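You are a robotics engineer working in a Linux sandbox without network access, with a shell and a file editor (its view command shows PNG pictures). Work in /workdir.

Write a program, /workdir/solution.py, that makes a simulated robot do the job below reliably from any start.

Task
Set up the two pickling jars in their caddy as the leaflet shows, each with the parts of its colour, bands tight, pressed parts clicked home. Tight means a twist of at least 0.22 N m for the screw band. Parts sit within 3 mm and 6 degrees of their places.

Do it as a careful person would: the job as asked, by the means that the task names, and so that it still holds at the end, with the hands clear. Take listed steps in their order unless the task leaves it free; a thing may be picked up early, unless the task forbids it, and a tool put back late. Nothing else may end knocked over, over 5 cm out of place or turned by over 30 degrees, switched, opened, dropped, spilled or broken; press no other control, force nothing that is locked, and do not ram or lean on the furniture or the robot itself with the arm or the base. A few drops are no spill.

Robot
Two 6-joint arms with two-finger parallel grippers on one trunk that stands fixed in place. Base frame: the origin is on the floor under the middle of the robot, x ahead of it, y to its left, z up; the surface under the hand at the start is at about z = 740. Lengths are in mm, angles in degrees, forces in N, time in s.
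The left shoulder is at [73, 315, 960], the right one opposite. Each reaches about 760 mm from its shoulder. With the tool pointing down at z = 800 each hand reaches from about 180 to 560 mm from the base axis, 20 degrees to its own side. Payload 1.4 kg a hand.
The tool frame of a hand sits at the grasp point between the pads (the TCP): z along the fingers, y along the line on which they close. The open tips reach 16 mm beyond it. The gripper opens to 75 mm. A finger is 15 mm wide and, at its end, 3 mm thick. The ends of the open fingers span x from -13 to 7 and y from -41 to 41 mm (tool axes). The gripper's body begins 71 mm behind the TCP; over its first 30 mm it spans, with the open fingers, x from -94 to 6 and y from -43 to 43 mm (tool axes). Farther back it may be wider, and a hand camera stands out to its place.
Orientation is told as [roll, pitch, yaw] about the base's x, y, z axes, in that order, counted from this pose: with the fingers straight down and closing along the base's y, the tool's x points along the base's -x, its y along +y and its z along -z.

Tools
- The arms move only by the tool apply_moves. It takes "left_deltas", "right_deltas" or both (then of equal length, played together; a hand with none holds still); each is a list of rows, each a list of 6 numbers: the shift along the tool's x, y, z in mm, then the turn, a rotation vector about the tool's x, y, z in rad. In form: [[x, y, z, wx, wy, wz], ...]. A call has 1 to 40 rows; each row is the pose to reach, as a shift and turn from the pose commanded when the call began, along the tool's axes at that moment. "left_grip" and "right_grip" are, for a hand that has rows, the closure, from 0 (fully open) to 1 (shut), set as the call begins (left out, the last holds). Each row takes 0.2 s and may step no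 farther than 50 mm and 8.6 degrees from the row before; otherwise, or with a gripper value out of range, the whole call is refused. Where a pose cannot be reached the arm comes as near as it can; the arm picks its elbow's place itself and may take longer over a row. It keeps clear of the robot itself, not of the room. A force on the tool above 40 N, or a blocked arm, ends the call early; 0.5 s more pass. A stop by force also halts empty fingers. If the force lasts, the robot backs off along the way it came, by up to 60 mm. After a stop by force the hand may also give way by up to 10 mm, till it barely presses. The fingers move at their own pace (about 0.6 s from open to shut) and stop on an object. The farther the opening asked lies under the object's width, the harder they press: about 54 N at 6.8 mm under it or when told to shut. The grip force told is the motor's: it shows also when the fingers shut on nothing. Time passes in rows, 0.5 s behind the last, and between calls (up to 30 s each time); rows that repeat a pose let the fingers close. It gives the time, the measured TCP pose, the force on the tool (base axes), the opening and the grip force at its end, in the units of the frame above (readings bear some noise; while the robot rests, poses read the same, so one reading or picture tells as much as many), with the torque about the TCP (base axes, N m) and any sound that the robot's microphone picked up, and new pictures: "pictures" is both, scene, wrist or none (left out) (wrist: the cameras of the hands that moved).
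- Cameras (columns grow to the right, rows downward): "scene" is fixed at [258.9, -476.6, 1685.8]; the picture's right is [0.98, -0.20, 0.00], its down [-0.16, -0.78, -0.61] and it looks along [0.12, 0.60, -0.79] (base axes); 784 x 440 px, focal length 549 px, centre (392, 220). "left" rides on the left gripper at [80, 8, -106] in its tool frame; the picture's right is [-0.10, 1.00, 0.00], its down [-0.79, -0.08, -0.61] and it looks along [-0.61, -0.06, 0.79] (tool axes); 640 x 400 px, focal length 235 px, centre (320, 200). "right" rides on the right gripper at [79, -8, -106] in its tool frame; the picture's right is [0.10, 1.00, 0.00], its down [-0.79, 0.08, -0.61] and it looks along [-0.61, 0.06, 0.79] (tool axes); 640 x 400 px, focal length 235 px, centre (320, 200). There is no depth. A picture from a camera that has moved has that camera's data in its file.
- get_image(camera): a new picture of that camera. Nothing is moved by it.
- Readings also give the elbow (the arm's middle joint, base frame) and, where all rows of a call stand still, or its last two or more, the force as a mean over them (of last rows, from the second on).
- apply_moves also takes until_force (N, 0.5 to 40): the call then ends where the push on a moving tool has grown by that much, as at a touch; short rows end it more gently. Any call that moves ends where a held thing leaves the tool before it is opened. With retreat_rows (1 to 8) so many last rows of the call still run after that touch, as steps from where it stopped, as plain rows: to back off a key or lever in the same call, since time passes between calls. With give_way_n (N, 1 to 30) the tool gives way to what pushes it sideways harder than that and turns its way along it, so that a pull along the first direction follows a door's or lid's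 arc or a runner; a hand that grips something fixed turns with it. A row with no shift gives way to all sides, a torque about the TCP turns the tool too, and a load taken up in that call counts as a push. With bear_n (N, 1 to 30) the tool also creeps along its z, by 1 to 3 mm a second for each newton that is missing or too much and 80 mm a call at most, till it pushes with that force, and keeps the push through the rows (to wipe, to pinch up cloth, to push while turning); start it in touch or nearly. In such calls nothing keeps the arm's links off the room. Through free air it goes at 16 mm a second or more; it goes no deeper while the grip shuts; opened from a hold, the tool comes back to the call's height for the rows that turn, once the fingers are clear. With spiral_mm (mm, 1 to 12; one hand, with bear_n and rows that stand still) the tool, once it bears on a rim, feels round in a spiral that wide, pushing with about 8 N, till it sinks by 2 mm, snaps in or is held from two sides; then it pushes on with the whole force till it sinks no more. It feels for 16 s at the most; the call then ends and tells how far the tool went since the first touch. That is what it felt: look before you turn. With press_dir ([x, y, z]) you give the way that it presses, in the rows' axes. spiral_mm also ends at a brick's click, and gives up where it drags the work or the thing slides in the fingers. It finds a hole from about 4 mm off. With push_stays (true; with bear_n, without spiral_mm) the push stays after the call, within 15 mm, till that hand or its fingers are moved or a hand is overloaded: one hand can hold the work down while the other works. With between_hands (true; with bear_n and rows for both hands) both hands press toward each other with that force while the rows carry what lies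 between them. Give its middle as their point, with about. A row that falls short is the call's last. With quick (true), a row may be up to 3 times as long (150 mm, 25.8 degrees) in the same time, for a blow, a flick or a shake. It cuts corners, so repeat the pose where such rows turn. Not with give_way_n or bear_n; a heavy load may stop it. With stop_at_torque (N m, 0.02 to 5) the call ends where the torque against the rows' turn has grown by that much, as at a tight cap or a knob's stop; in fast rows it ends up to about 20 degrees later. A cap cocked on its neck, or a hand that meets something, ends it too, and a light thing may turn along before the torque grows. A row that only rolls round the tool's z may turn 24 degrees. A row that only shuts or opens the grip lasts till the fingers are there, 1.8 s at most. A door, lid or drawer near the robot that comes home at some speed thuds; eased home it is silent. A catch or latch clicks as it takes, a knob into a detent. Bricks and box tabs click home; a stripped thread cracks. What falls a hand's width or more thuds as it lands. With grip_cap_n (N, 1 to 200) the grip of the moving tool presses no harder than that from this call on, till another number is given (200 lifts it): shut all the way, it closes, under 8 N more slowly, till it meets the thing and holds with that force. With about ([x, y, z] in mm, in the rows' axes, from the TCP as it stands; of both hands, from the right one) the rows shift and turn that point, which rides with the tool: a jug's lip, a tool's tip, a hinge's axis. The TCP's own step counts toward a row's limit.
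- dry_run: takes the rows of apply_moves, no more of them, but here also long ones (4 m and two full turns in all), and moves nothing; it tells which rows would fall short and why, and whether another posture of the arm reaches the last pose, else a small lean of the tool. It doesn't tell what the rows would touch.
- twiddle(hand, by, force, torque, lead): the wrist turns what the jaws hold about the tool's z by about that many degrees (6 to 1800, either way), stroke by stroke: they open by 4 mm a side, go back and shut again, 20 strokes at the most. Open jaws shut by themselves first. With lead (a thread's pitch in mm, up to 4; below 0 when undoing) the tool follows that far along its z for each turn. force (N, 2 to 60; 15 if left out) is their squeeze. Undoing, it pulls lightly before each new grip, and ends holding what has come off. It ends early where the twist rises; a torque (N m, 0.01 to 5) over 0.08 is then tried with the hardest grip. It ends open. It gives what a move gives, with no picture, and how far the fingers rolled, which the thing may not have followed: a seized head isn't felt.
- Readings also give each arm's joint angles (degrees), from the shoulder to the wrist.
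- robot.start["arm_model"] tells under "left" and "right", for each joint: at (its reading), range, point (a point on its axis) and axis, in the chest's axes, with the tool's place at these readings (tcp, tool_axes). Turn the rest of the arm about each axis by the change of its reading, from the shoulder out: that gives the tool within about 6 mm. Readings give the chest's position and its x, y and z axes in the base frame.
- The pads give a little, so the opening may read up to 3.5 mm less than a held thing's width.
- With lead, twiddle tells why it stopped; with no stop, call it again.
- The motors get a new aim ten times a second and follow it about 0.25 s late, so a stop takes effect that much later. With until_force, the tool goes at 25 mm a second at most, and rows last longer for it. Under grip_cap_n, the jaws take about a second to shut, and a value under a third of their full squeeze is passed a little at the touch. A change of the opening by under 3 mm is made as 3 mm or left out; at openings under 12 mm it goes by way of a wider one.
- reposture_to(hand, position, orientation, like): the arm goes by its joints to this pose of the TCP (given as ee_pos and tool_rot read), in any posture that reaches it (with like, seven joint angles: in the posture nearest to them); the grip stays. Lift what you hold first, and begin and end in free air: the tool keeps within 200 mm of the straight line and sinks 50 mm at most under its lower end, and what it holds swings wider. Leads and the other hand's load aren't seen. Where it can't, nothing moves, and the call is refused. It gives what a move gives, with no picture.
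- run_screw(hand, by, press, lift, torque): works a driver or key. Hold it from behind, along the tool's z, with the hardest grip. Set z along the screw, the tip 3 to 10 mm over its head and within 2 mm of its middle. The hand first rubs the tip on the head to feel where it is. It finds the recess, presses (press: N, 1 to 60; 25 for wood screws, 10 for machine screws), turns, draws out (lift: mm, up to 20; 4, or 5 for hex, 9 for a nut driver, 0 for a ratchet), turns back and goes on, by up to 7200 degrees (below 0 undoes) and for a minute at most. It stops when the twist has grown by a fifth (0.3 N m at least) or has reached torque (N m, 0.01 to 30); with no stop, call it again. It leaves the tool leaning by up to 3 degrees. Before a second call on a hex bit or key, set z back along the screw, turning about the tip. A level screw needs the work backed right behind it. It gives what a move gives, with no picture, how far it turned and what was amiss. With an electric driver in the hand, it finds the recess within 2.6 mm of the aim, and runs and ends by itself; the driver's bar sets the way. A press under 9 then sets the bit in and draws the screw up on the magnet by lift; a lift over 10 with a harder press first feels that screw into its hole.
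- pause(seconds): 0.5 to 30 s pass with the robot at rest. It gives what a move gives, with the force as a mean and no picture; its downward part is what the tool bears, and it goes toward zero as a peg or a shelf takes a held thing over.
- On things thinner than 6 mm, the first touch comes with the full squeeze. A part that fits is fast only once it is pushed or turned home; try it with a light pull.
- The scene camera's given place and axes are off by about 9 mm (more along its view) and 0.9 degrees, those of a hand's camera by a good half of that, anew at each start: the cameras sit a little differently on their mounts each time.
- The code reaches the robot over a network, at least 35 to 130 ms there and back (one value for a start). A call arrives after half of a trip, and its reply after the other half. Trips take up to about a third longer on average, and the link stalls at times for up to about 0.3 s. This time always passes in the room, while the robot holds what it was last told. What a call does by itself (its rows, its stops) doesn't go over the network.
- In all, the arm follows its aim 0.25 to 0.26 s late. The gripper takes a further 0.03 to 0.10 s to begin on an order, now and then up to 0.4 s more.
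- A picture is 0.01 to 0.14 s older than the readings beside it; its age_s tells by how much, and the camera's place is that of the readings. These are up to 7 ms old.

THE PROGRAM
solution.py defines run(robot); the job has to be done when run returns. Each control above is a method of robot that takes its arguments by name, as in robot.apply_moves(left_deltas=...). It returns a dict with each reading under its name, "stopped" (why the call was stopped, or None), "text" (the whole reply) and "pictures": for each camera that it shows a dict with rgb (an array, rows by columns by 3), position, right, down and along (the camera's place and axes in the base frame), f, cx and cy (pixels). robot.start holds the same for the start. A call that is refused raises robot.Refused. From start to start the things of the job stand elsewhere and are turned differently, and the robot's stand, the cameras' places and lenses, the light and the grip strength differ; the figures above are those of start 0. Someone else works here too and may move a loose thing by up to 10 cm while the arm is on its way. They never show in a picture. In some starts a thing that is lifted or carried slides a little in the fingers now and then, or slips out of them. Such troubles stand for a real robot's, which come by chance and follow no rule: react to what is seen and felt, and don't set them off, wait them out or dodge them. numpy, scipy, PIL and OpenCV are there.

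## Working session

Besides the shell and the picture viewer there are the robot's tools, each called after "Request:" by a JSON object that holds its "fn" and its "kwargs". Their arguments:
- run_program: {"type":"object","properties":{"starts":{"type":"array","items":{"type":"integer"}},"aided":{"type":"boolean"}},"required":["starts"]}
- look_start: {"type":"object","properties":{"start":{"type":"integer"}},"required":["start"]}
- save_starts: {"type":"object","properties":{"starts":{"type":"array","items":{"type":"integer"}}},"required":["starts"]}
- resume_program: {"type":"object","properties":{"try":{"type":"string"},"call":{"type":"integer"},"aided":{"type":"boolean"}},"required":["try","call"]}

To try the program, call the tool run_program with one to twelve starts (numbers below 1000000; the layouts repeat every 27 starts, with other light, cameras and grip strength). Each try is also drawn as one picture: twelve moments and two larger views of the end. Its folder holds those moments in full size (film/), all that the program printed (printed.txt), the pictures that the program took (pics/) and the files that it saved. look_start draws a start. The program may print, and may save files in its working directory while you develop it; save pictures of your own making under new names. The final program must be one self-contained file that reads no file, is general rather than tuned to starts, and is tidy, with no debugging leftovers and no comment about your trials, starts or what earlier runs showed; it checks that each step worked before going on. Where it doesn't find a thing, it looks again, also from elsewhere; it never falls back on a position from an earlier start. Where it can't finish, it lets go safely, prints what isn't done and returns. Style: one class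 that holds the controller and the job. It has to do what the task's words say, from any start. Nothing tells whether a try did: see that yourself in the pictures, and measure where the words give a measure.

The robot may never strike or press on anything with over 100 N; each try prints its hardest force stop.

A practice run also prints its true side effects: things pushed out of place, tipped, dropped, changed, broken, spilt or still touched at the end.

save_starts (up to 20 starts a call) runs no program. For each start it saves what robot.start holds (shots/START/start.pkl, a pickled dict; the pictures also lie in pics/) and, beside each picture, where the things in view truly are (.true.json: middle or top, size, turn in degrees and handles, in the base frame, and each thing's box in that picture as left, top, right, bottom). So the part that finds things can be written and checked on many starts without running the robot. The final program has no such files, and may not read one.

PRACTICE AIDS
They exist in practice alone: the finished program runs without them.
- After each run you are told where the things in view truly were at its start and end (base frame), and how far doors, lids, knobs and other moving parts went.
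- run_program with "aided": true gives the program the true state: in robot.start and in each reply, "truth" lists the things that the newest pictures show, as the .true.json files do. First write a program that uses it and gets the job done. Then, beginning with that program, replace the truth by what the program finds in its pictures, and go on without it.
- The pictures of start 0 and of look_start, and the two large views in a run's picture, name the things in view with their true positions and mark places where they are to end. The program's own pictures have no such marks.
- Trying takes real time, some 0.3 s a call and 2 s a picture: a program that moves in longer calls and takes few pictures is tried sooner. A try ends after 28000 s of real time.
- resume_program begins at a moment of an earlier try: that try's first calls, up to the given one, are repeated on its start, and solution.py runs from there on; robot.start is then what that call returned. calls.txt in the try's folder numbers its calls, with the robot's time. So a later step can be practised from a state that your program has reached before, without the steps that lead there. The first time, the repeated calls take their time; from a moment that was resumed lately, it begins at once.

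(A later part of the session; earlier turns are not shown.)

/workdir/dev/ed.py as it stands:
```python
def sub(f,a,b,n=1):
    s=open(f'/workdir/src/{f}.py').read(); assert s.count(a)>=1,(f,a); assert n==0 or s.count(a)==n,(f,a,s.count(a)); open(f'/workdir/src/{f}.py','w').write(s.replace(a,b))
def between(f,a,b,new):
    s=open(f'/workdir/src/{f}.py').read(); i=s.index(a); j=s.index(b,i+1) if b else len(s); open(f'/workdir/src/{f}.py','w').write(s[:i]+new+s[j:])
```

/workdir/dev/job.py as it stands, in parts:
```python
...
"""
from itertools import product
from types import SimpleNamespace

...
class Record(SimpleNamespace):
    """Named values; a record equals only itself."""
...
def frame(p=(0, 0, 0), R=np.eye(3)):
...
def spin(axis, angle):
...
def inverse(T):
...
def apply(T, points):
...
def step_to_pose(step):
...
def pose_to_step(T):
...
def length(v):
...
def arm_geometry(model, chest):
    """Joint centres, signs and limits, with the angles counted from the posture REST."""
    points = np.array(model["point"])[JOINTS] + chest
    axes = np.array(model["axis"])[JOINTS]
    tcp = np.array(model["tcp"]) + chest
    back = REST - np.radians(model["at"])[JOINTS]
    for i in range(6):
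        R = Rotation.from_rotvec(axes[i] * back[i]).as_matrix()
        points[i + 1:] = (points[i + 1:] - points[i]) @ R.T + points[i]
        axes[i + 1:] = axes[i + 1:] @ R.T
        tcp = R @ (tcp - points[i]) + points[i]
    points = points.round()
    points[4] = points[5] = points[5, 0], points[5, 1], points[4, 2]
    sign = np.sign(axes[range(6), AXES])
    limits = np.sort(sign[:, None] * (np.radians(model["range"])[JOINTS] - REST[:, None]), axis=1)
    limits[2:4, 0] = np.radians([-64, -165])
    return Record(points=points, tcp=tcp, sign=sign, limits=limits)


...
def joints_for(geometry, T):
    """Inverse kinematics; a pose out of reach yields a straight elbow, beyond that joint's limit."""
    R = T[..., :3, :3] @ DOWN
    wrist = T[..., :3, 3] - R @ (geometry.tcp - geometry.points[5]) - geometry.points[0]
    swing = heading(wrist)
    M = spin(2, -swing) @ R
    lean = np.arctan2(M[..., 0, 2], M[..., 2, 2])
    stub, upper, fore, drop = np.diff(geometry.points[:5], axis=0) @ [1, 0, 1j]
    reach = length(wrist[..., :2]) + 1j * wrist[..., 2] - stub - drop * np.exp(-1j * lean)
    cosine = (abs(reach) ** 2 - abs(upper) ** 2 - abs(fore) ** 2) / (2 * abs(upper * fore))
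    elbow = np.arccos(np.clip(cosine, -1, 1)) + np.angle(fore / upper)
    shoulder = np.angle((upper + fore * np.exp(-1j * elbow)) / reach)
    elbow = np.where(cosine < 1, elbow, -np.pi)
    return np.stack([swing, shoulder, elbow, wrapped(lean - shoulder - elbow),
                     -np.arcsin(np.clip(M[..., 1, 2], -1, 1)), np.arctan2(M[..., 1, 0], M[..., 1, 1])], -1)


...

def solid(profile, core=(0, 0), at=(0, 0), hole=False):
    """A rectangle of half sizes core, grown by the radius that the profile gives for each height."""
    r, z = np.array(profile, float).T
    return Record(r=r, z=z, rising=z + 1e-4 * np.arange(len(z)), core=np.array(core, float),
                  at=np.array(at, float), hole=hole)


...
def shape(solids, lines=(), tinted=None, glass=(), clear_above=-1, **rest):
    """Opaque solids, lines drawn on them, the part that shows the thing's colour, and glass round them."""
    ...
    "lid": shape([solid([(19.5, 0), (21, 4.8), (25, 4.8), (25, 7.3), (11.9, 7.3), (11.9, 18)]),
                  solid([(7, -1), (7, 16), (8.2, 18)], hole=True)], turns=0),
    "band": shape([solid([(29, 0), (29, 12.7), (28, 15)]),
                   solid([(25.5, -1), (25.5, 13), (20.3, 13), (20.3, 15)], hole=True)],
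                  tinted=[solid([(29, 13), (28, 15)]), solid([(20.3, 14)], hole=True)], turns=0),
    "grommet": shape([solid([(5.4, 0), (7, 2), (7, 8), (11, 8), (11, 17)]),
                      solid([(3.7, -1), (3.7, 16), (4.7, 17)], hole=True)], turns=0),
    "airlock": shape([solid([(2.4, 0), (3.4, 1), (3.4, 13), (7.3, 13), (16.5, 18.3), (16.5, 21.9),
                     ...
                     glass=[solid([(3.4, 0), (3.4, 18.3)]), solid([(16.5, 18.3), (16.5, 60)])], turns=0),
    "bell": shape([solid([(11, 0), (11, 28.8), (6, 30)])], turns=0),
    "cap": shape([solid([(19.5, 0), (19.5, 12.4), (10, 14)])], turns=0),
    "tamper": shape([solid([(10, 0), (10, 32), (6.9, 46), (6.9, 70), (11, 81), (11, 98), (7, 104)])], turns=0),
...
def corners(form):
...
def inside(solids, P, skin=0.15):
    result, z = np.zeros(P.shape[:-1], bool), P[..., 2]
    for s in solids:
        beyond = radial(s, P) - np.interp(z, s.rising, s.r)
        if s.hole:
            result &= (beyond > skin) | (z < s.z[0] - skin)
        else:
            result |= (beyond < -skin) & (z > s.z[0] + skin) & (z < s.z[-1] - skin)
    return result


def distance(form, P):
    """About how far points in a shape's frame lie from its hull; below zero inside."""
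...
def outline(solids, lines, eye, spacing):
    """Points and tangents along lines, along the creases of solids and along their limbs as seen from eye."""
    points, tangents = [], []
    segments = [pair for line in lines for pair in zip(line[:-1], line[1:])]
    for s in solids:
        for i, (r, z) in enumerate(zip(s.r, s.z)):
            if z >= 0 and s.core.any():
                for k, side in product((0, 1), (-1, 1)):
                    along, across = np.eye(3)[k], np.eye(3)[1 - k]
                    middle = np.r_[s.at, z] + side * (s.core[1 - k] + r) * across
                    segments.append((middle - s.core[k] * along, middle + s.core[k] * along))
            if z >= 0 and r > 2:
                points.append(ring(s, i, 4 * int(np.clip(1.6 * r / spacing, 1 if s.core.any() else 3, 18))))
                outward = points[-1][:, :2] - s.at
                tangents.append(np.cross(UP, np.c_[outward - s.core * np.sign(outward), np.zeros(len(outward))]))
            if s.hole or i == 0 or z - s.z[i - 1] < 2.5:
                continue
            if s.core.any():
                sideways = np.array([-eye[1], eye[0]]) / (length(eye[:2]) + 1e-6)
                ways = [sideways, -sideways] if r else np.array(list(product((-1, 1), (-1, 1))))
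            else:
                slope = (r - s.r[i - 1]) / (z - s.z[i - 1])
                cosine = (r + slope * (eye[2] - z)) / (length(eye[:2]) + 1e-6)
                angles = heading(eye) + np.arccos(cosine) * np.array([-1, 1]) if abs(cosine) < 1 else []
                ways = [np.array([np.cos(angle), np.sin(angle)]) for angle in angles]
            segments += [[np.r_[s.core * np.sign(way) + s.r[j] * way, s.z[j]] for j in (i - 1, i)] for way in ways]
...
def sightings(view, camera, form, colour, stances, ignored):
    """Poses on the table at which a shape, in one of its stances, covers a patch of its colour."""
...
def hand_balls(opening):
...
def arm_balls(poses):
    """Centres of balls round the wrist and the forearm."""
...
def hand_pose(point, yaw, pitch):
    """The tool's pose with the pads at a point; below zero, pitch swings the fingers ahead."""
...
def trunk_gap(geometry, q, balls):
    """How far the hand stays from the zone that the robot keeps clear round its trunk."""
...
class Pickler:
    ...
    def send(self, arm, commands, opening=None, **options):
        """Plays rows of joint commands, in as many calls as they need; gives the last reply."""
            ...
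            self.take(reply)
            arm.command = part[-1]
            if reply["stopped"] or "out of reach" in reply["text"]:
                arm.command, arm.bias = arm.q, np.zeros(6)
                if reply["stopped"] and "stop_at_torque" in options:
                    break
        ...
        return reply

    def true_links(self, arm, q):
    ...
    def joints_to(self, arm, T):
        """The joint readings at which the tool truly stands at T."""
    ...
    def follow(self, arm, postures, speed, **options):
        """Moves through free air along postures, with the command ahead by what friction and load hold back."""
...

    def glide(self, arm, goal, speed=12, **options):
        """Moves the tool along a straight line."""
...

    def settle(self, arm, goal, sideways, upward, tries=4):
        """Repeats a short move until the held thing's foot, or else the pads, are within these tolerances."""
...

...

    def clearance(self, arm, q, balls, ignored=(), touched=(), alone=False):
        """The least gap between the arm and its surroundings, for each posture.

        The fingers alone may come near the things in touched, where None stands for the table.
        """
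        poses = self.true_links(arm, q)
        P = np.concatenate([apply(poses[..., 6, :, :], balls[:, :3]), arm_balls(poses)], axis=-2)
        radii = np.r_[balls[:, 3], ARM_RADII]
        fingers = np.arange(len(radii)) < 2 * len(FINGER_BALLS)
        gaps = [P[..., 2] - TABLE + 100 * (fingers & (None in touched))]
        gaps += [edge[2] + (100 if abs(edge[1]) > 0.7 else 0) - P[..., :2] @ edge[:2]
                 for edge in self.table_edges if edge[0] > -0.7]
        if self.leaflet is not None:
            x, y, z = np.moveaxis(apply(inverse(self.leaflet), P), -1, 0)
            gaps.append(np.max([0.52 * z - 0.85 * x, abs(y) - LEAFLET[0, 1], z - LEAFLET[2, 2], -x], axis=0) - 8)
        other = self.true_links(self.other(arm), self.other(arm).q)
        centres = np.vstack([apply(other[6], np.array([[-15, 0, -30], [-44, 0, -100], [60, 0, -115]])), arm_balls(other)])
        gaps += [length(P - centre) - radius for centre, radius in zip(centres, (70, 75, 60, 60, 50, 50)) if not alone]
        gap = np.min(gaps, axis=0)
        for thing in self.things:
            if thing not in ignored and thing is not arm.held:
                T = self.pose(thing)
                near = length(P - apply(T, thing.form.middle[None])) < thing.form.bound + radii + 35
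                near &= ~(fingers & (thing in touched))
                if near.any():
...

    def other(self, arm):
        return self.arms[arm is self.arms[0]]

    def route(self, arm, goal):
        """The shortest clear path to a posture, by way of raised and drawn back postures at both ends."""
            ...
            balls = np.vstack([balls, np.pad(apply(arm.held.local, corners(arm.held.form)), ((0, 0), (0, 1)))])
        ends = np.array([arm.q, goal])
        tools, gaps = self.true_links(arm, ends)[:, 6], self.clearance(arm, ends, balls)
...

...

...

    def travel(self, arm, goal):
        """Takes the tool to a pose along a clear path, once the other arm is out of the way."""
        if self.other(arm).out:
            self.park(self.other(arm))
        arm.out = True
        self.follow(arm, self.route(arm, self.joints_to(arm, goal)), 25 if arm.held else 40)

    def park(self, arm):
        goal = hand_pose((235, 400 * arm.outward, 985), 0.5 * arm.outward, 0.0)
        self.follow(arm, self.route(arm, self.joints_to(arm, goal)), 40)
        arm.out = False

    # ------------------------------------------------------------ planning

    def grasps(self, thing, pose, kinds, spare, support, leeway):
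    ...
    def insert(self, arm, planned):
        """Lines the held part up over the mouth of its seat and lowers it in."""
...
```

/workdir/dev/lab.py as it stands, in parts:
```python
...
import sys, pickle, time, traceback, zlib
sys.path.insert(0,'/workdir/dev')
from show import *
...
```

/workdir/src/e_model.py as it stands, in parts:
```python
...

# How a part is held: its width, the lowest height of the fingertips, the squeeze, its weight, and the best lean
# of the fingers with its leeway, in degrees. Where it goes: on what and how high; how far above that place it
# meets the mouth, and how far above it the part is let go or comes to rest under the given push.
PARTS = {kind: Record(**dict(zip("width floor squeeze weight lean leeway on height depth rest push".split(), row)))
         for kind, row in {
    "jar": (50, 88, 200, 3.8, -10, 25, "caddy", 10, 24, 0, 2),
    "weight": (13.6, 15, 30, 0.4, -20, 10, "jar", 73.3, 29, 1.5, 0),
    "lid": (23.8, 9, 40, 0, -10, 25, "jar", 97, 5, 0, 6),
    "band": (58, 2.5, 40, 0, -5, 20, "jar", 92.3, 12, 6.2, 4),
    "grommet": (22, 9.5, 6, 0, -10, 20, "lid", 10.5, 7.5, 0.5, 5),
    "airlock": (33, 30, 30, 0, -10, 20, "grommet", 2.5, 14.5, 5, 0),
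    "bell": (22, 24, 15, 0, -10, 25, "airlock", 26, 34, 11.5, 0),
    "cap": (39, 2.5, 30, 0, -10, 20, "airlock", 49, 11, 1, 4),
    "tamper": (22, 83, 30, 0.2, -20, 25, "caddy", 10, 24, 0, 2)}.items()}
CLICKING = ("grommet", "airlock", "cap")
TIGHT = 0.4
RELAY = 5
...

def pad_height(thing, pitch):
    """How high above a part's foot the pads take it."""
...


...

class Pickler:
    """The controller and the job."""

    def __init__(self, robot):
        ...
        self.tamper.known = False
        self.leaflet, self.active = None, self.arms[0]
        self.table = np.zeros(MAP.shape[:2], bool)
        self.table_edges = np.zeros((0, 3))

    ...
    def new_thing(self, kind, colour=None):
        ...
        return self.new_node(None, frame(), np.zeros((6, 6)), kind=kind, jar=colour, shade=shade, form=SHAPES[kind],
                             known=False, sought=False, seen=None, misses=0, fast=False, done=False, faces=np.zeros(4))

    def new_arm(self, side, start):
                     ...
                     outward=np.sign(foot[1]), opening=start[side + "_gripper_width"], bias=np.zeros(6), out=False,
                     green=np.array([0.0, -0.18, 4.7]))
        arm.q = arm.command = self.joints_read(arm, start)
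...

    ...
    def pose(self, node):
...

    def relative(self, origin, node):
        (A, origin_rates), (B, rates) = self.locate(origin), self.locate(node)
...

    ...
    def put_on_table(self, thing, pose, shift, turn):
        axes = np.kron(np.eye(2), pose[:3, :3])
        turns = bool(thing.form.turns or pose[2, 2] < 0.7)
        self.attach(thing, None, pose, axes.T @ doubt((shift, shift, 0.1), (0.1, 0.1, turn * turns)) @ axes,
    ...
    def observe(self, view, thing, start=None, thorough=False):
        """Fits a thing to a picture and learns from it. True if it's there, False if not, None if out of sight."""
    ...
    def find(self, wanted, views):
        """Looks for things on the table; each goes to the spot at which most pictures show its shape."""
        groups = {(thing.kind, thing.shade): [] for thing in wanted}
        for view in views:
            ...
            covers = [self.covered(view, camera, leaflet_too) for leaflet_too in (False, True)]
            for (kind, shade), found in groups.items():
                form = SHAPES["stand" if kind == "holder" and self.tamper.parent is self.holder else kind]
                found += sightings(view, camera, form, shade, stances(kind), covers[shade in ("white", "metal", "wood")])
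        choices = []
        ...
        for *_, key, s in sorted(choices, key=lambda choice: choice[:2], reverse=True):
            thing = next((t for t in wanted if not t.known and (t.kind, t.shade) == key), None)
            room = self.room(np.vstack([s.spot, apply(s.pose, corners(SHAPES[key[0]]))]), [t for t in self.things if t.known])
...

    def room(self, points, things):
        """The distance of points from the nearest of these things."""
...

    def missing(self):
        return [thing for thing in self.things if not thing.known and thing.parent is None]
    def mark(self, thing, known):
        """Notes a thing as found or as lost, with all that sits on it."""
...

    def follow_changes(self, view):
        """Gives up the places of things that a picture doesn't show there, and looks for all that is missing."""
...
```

View /workdir/v/a.png

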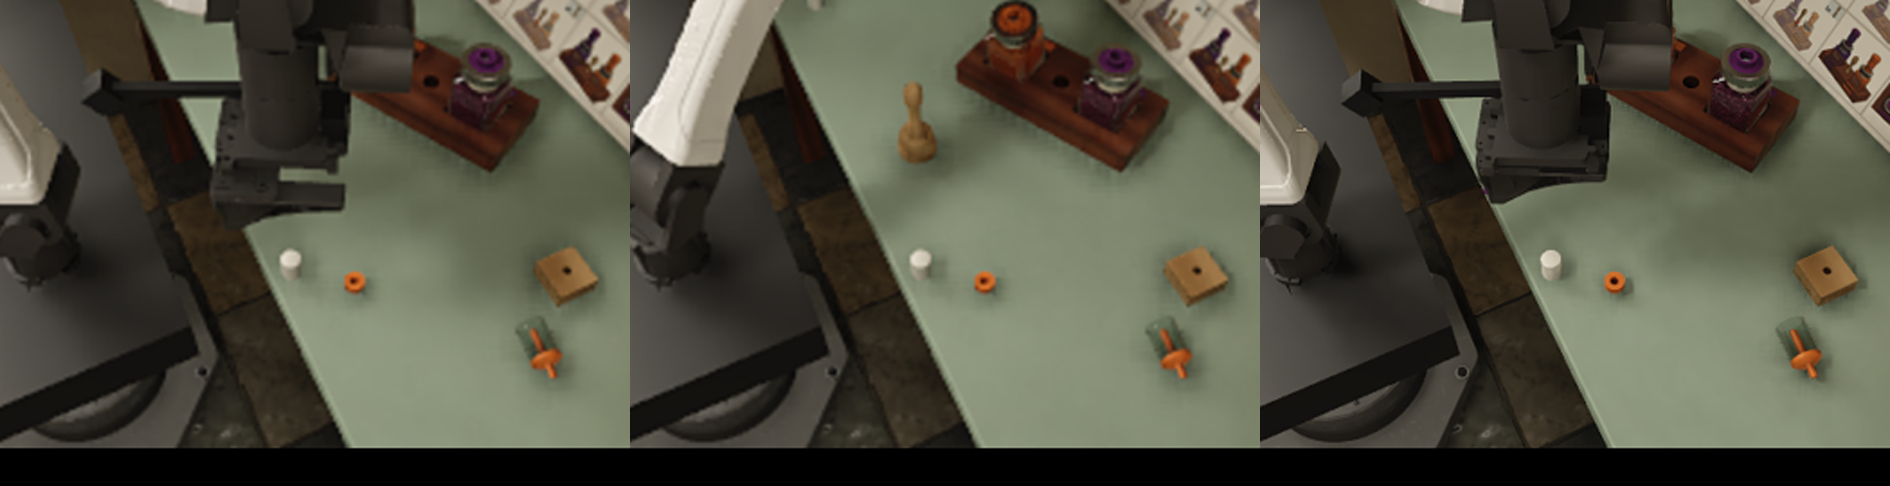

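```bash
cd /workdir; cp -r src src_v1; cat > /tmp/e1.py <<'E'
import sys; sys.path.insert(0,'/workdir/dev')
from ed import *
sub('a_head',"from itertools import product\n","from contextlib import contextmanager, suppress\nfrom itertools import product\n")
sub('a_head',"np.radians([-64, -165])","np.radians([-71, -165])")
sub('a_head','"""Inverse kinematics; a pose out of reach yields a straight elbow, beyond that joint\'s limit."""','"""Inverse kinematics; a pose out of reach yields the arm stretched toward it."""')
sub('a_head','''    elbow = np.arccos(np.clip(cosine, -1, 1)) + np.angle(fore / upper)
''','''    elbow = np.maximum(np.arccos(np.clip(cosine, -1, 1)) + np.angle(fore / upper), geometry.limits[2, 0])
''')
sub('a_head',"    elbow = np.where(cosine < 1, elbow, -np.pi)\n","")

# hollows that open downward
sub('b_shapes','''def solid(profile, core=(0, 0), at=(0, 0), hole=False):
    """A rectangle of half sizes core, grown by the radius that the profile gives for each height."""
    r, z = np.array(profile, float).T
    return Record(r=r, z=z, rising=z + 1e-4 * np.arange(len(z)), core=np.array(core, float),
                  at=np.array(at, float), hole=hole)
''','''def solid(profile, core=(0, 0), at=(0, 0), hole=False):
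    """A rectangle of half sizes core, grown by the radius that the profile gives for each height."""
    r, z = np.array(profile, float).T
    return Record(r=r, z=z, rising=z + 1e-4 * np.arange(len(z)), core=np.array(core, float),
                  at=np.array(at, float), hole=hole)
''')
sub('b_shapes',"result &= (beyond > skin) | (z < s.z[0] - skin)","result &= (beyond > skin) | (z < s.z[0] - skin) | (z > s.z[-1] + skin)")
sub('b_shapes',"solid([(7, -1), (7, 16), (8.2, 18)], hole=True)","solid([(7, 0), (7, 16), (8.2, 18)], hole=True)")
sub('b_shapes',"solid([(25.5, -1), (25.5, 13)","solid([(25.5, 0), (25.5, 13)")
sub('b_shapes',"solid([(3.7, -1), (3.7, 16)","solid([(3.7, 0), (3.7, 16)")
sub('b_shapes',"if z >= 0 and s.core.any():","if s.core.any():")
sub('b_shapes',"if z >= 0 and r > 2:","if r > 2:")
sub('b_shapes','''shape([solid([(11, 0), (11, 28.8), (6, 30)])], turns=0)''','''shape([solid([(11, 0), (11, 28.8), (6, 30)]), solid([(9.5, 0), (9.5, 28)], hole=True)], turns=0)''')
sub('b_shapes','''shape([solid([(19.5, 0), (19.5, 12.4), (10, 14)])], turns=0)''','''shape([solid([(19.5, 0), (19.5, 12.4), (10, 14)]), solid([(17, 0), (17, 11)], hole=True)], turns=0)''')

between('e_model',"# How a part is held","CLICKING =",'''# How a part is held: its width, the lowest height of the fingertips, the squeeze, its weight, and the best lean
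# of the fingers with its leeway, in degrees. Where it goes: on what and how high; how far above that place it
# meets the mouth, and how far above it the part is let go or comes to rest under the given push.
# How it lies: the height of its widest section, and the tilts at which it can rest, the usual one first.
PARTS = {kind: Record(**dict(zip("width floor squeeze weight lean leeway on height depth rest push waist tilts".split(), row)))
         for kind, row in {
    "jar": (50, 91, 200, 3.8, -10, 25, "caddy", 10, 24, 0, 2, 50, (0,)),
    "weight": (13.6, 15, 30, 0.4, -20, 10, "jar", 73.3, 29, 1.5, 0, 5, (0, 90, 128)),
    "lid": (23.8, 9, 40, 0, -10, 25, "jar", 97, 5, 0, 6, 6, (0, 141, 180)),
    "band": (58, 2.5, 40, 0, -5, 20, "jar", 92.3, 12, 6.2, 4, 7, (0, 90, 180)),
    "grommet": (22, 9.5, 6, 0, -10, 20, "lid", 10.5, 7.5, 0.5, 5, 12.5, (0, 56, 90, 180)),
    "airlock": (33, 30, 30, 0, -10, 20, "grommet", 2.5, 14.5, 5, 0, 38, (90, 180)),
    "bell": (22, 24, 15, 0, -10, 25, "airlock", 26, 34, 11.5, 0, 17, (0, 90, 180)),
    "cap": (39, 2.5, 30, 0, -10, 20, "airlock", 49, 11, 1, 4, 6, (0, 90, 180)),
    "tamper": (22, 83, 30, 0.2, -20, 25, "caddy", 10, 24, 0, 2, 89, (0, 90))}.items()}
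''')
between('e_model',"def pad_height","class Pickler",'''def tilt(pose):
    return np.degrees(np.arccos(np.clip(pose[2, 2], -1, 1)))


def pad_height(thing, pitch, righting=False):
    """How high above a part's foot the pads take it: to fit it, or to set it upright."""
    part, tips = PARTS[thing.kind], 7 * (abs(np.cos(pitch)) + abs(np.sin(pitch)))
    if not righting:
        return part.floor + tips
    return np.where(np.cos(pitch) > 0, np.maximum(part.waist, 2.5 + tips), np.minimum(part.waist, thing.form.height - 2.5 - tips))


def standing(yaw=0.0):
    return frame(R=spin(2, yaw))


def resting(kind, tilt, yaws):
    """Poses of a thing on the plane z = 0, its middle above the origin and its top tipped toward each yaw."""
    form, angle = SHAPES[kind], np.radians(tilt)
    height = max((s.r * np.sin(angle) + (form.height / 2 - s.z) * np.cos(angle)).max() for s in form.hull)
    return list(frame(height * UP, spin(2, np.asarray(yaws)) @ spin(1, angle)) @ frame(-form.middle))


def stances(kind, upset=False):
    """The poses in which a thing may lie on the table: as it is laid out or, after a fall, all."""
    turns, tilts = SHAPES[kind].turns, PARTS[kind].tilts[:None if upset else 1] if kind in PARTS else (0,)
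    return [pose for tilt in tilts for pose in resting(kind, tilt, np.radians(
        np.arange(0, 360 / turns, 7.5) if turns else np.arange(0, 360, 15 if tilt % 180 else 360)))]


class Mishap(Exception):
    """A move did not go as planned."""


class DeadEnd(Mishap):
    """Trying the same again would not help."""


''')
sub('e_model',"known=False, sought=False, seen=None, misses=0, fast=False, done=False, faces=np.zeros(4))",
 "known=False, sought=False, upset=False, seen=None, misses=0, snags=0, fast=False, done=False,\n                             faces=np.zeros(4))")
sub('e_model',"green=np.array([0.0, -0.18, 4.7]))","green=np.array([0.0, -0.18, 4.7]), goal=np.zeros(6), shunned=[])")
sub('e_model',"        self.leaflet, self.active = None, self.arms[0]\n","        self.leaflet, self.active, self.order = None, self.arms[0], []\n")
sub('e_model','''    def relative(self, origin, node):''','''    def middle(self, thing):
        return apply(self.pose(thing), thing.form.middle[None])[0]

    def relative(self, origin, node):''')
sub('e_model',"turns = bool(thing.form.turns or pose[2, 2] < 0.7)","turns = bool(thing.form.turns or abs(pose[2, 2]) < 0.95)")
sub('e_model','''        groups = {(thing.kind, thing.shade): [] for thing in wanted}''','''        groups = {(thing.kind, thing.shade, thing.upset): [] for thing in wanted}''')
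sub('e_model','''            for (kind, shade), found in groups.items():''','''            for (kind, shade, upset), found in groups.items():''')
sub('e_model','''sightings(view, camera, form, shade, stances(kind), covers''','''sightings(view, camera, form, shade, stances(kind, upset), covers''')
sub('e_model',"if not t.known and (t.kind, t.shade) == key), None)","if not t.known and (t.kind, t.shade, t.upset) == key), None)")
between('e_model',"    def room(self","    def missing",'''    def room(self, points, things, within=80.0):
        """The distance of points from the nearest of these things, up to a limit."""
        result = np.full(points.shape[:-1], within)
        for thing in things:
            T = self.pose(thing)
            near = length(points - apply(T, thing.form.middle[None])[0]) < thing.form.bound + within
            if near.any():
                result[near] = np.minimum(result[near], distance(thing.form, apply(inverse(T), points[near])))
        return result

''')
sub('e_model','''    def follow_changes(self, view):''','''    def lose(self, thing):
        """Notes that a part has fallen, somewhere below the place where it was."""
        self.put_on_table(thing, frame([*self.middle(thing)[:2], TABLE]), 5, 5)
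        thing.known, thing.sought, thing.upset, thing.fast = False, False, True, False

    def confirm(self, view, thing):
        """Searches a picture thoroughly for a thing that it didn't show at once; gives it up after repeated misses."""
        if thing.known and thing.seen is False:
            thing.seen = self.observe(view, thing, thorough=True)
            thing.misses = 0 if thing.seen else thing.misses + 1
            if thing.misses > 2 and thing.parent is None:
                self.mark(thing, False)
            elif thing.misses > 2 and thing.parent not in self.arms and not (thing.fast or thing.done):
                self.lose(thing)
        return thing.known and thing.seen is not False

    def follow_changes(self, view):''')
E
python3 /tmp/e1.py; grep -n "lying" src/*.py
```

```text
src/g_plan.py:36:        stands = lying(thing.kind, yaws) if thing.kind == "airlock" else standing(yaws[:12 if thing.form.turns else 1])
```

```bash
cd /workdir; cat > /tmp/e2.py <<'E'
import sys; sys.path.insert(0,'/workdir/dev')
from ed import *
sub('f_move','''            arm.command = part[-1]
''','''            arm.command = part[-1]
            if arm.held and arm.held.kind in CLICKING and "snap" in reply.get("heard", ""):
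                arm.held.fast = True
''')
between('f_move',"    def glide(","    def settle",'''    def shortfall(self, arm, q, T):
        """By how many mm a posture, kept within the joints' limits, misses a pose."""
        tool = self.true_links(arm, np.clip(q, *arm.geometry.limits.T))[..., 6, :, :]
        return length(apply(tool, FINGER) - apply(T, FINGER)).max(-1)

    def glide(self, arm, goal, speed=12, **options):
        """Moves the tool along a straight line."""
        start = self.pose(arm)
        step, shares = pose_to_step(inverse(start) @ goal), np.linspace(0, 1, 7)[1:, None]
        tools = start @ step_to_pose(shares * step)
        postures = self.joints_to(arm, tools)
        if self.shortfall(arm, postures, tools).max() > 6:
            raise Mishap("a pose is out of reach")
        return self.follow(arm, postures, speed, **options)

''')
between('f_move',"    def clearance(","    def other(",'''    def clearance(self, arm, q, balls, ignored=(), touched=(), alone=False):
        """The least gap between the arm and its surroundings, for each posture.

        The fingers alone may come near the things in touched, where None stands for the table.
        """
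        poses = self.true_links(arm, q)
        P = np.concatenate([apply(poses[..., 6, :, :], balls[:, :3]), arm_balls(poses)], axis=-2)
        radii = np.r_[balls[:, 3], ARM_RADII]
        fingers = 100 * (np.arange(len(radii)) < 2 * len(FINGER_BALLS))
        things = [thing for thing in self.things if thing not in ignored and thing is not arm.held]
        gaps = [P[..., 2] - TABLE + fingers * (None in touched),
                self.room(P, [thing for thing in things if thing not in touched]),
                self.room(P, [thing for thing in things if thing in touched]) + fingers]
        gaps += [edge[2] + (100 if abs(edge[1]) > 0.7 else 0) - P[..., :2] @ edge[:2]
                 for edge in self.table_edges if edge[0] > -0.7]
        if self.leaflet is not None:
            x, y, z = np.moveaxis(apply(inverse(self.leaflet), P), -1, 0)
            gaps.append(np.max([0.52 * z - 0.85 * x, abs(y) - LEAFLET[0, 1], z - LEAFLET[2, 2], -x], axis=0) - 8)
        other = self.true_links(self.other(arm), self.other(arm).q)
        centres = np.vstack([apply(other[6], np.array([[-15, 0, -30], [-44, 0, -100], [60, 0, -115]])), arm_balls(other)])
        gaps += [length(P - centre) - radius for centre, radius in zip(centres, (70, 75, 60, 60, 50, 50)) if not alone]
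        return np.minimum((np.min(gaps, axis=0) - radii).min(-1), trunk_gap(arm.geometry, q, balls))

''')
between('f_move',"    def route(","        ends = np.array([arm.q, goal])",'''    def balls(self, arm):
        """Balls that fill the hand and mark the corners of what it holds."""
        load = apply(arm.held.local, corners(arm.held.form)) if arm.held else np.zeros((0, 3))
        return np.vstack([hand_balls(arm.opening), np.pad(load, ((0, 0), (0, 1)))])

    def withdraw(self, arm):
        """Takes the hand straight up, or back where it can't rise, until it is clear of everything."""
        for _ in range(4):
            tool, balls = self.pose(arm), self.balls(arm)
            now, steps = self.clearance(arm, arm.q, balls), np.arange(6, 127, 6.0)
            ways = UP - np.multiply.outer([0, 0.5, 1.5, 9], tool[:3, 2])
            goals = frame((ways / length(ways)[:, None])[:, None] * steps[:, None]) @ tool
            q = self.joints_to(arm, goals)
            gaps = self.clearance(arm, q, balls)
            fine = np.logical_and.accumulate((gaps > now - 1.5) & (self.shortfall(arm, q, goals) < 3), axis=1)
            worth = np.where(fine, np.minimum(gaps, 15) - steps / 30 - np.arange(4)[:, None], -np.inf)
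            if now > 10 or worth.max() < now + 1:
                break
            self.glide(arm, goals.reshape(-1, 4, 4)[worth.argmax()])

    def route(self, arm, goal):
        """The shortest clear path to a posture, by way of raised and drawn back postures at both ends."""
        balls = self.balls(arm)
''')
between('f_move',"    def travel(",None,'''    def travel(self, arm, goal):
        """Takes the tool to a pose along a clear path, once the other arm is out of the way."""
        if self.other(arm).out:
            self.park(self.other(arm))
        arm.out, arm.goal, self.active = True, self.joints_to(arm, goal), arm
        self.withdraw(arm)
        self.follow(arm, self.route(arm, arm.goal), 25 if arm.held else 40)

    def park(self, arm):
        goal = hand_pose((235, 400 * arm.outward, 985), 0.5 * arm.outward, 0.0)
        self.withdraw(arm)
        self.follow(arm, self.route(arm, self.joints_to(arm, goal)), 40)
        arm.out = False
''')
E
python3 /tmp/e2.py
```

```text
(no output)
```

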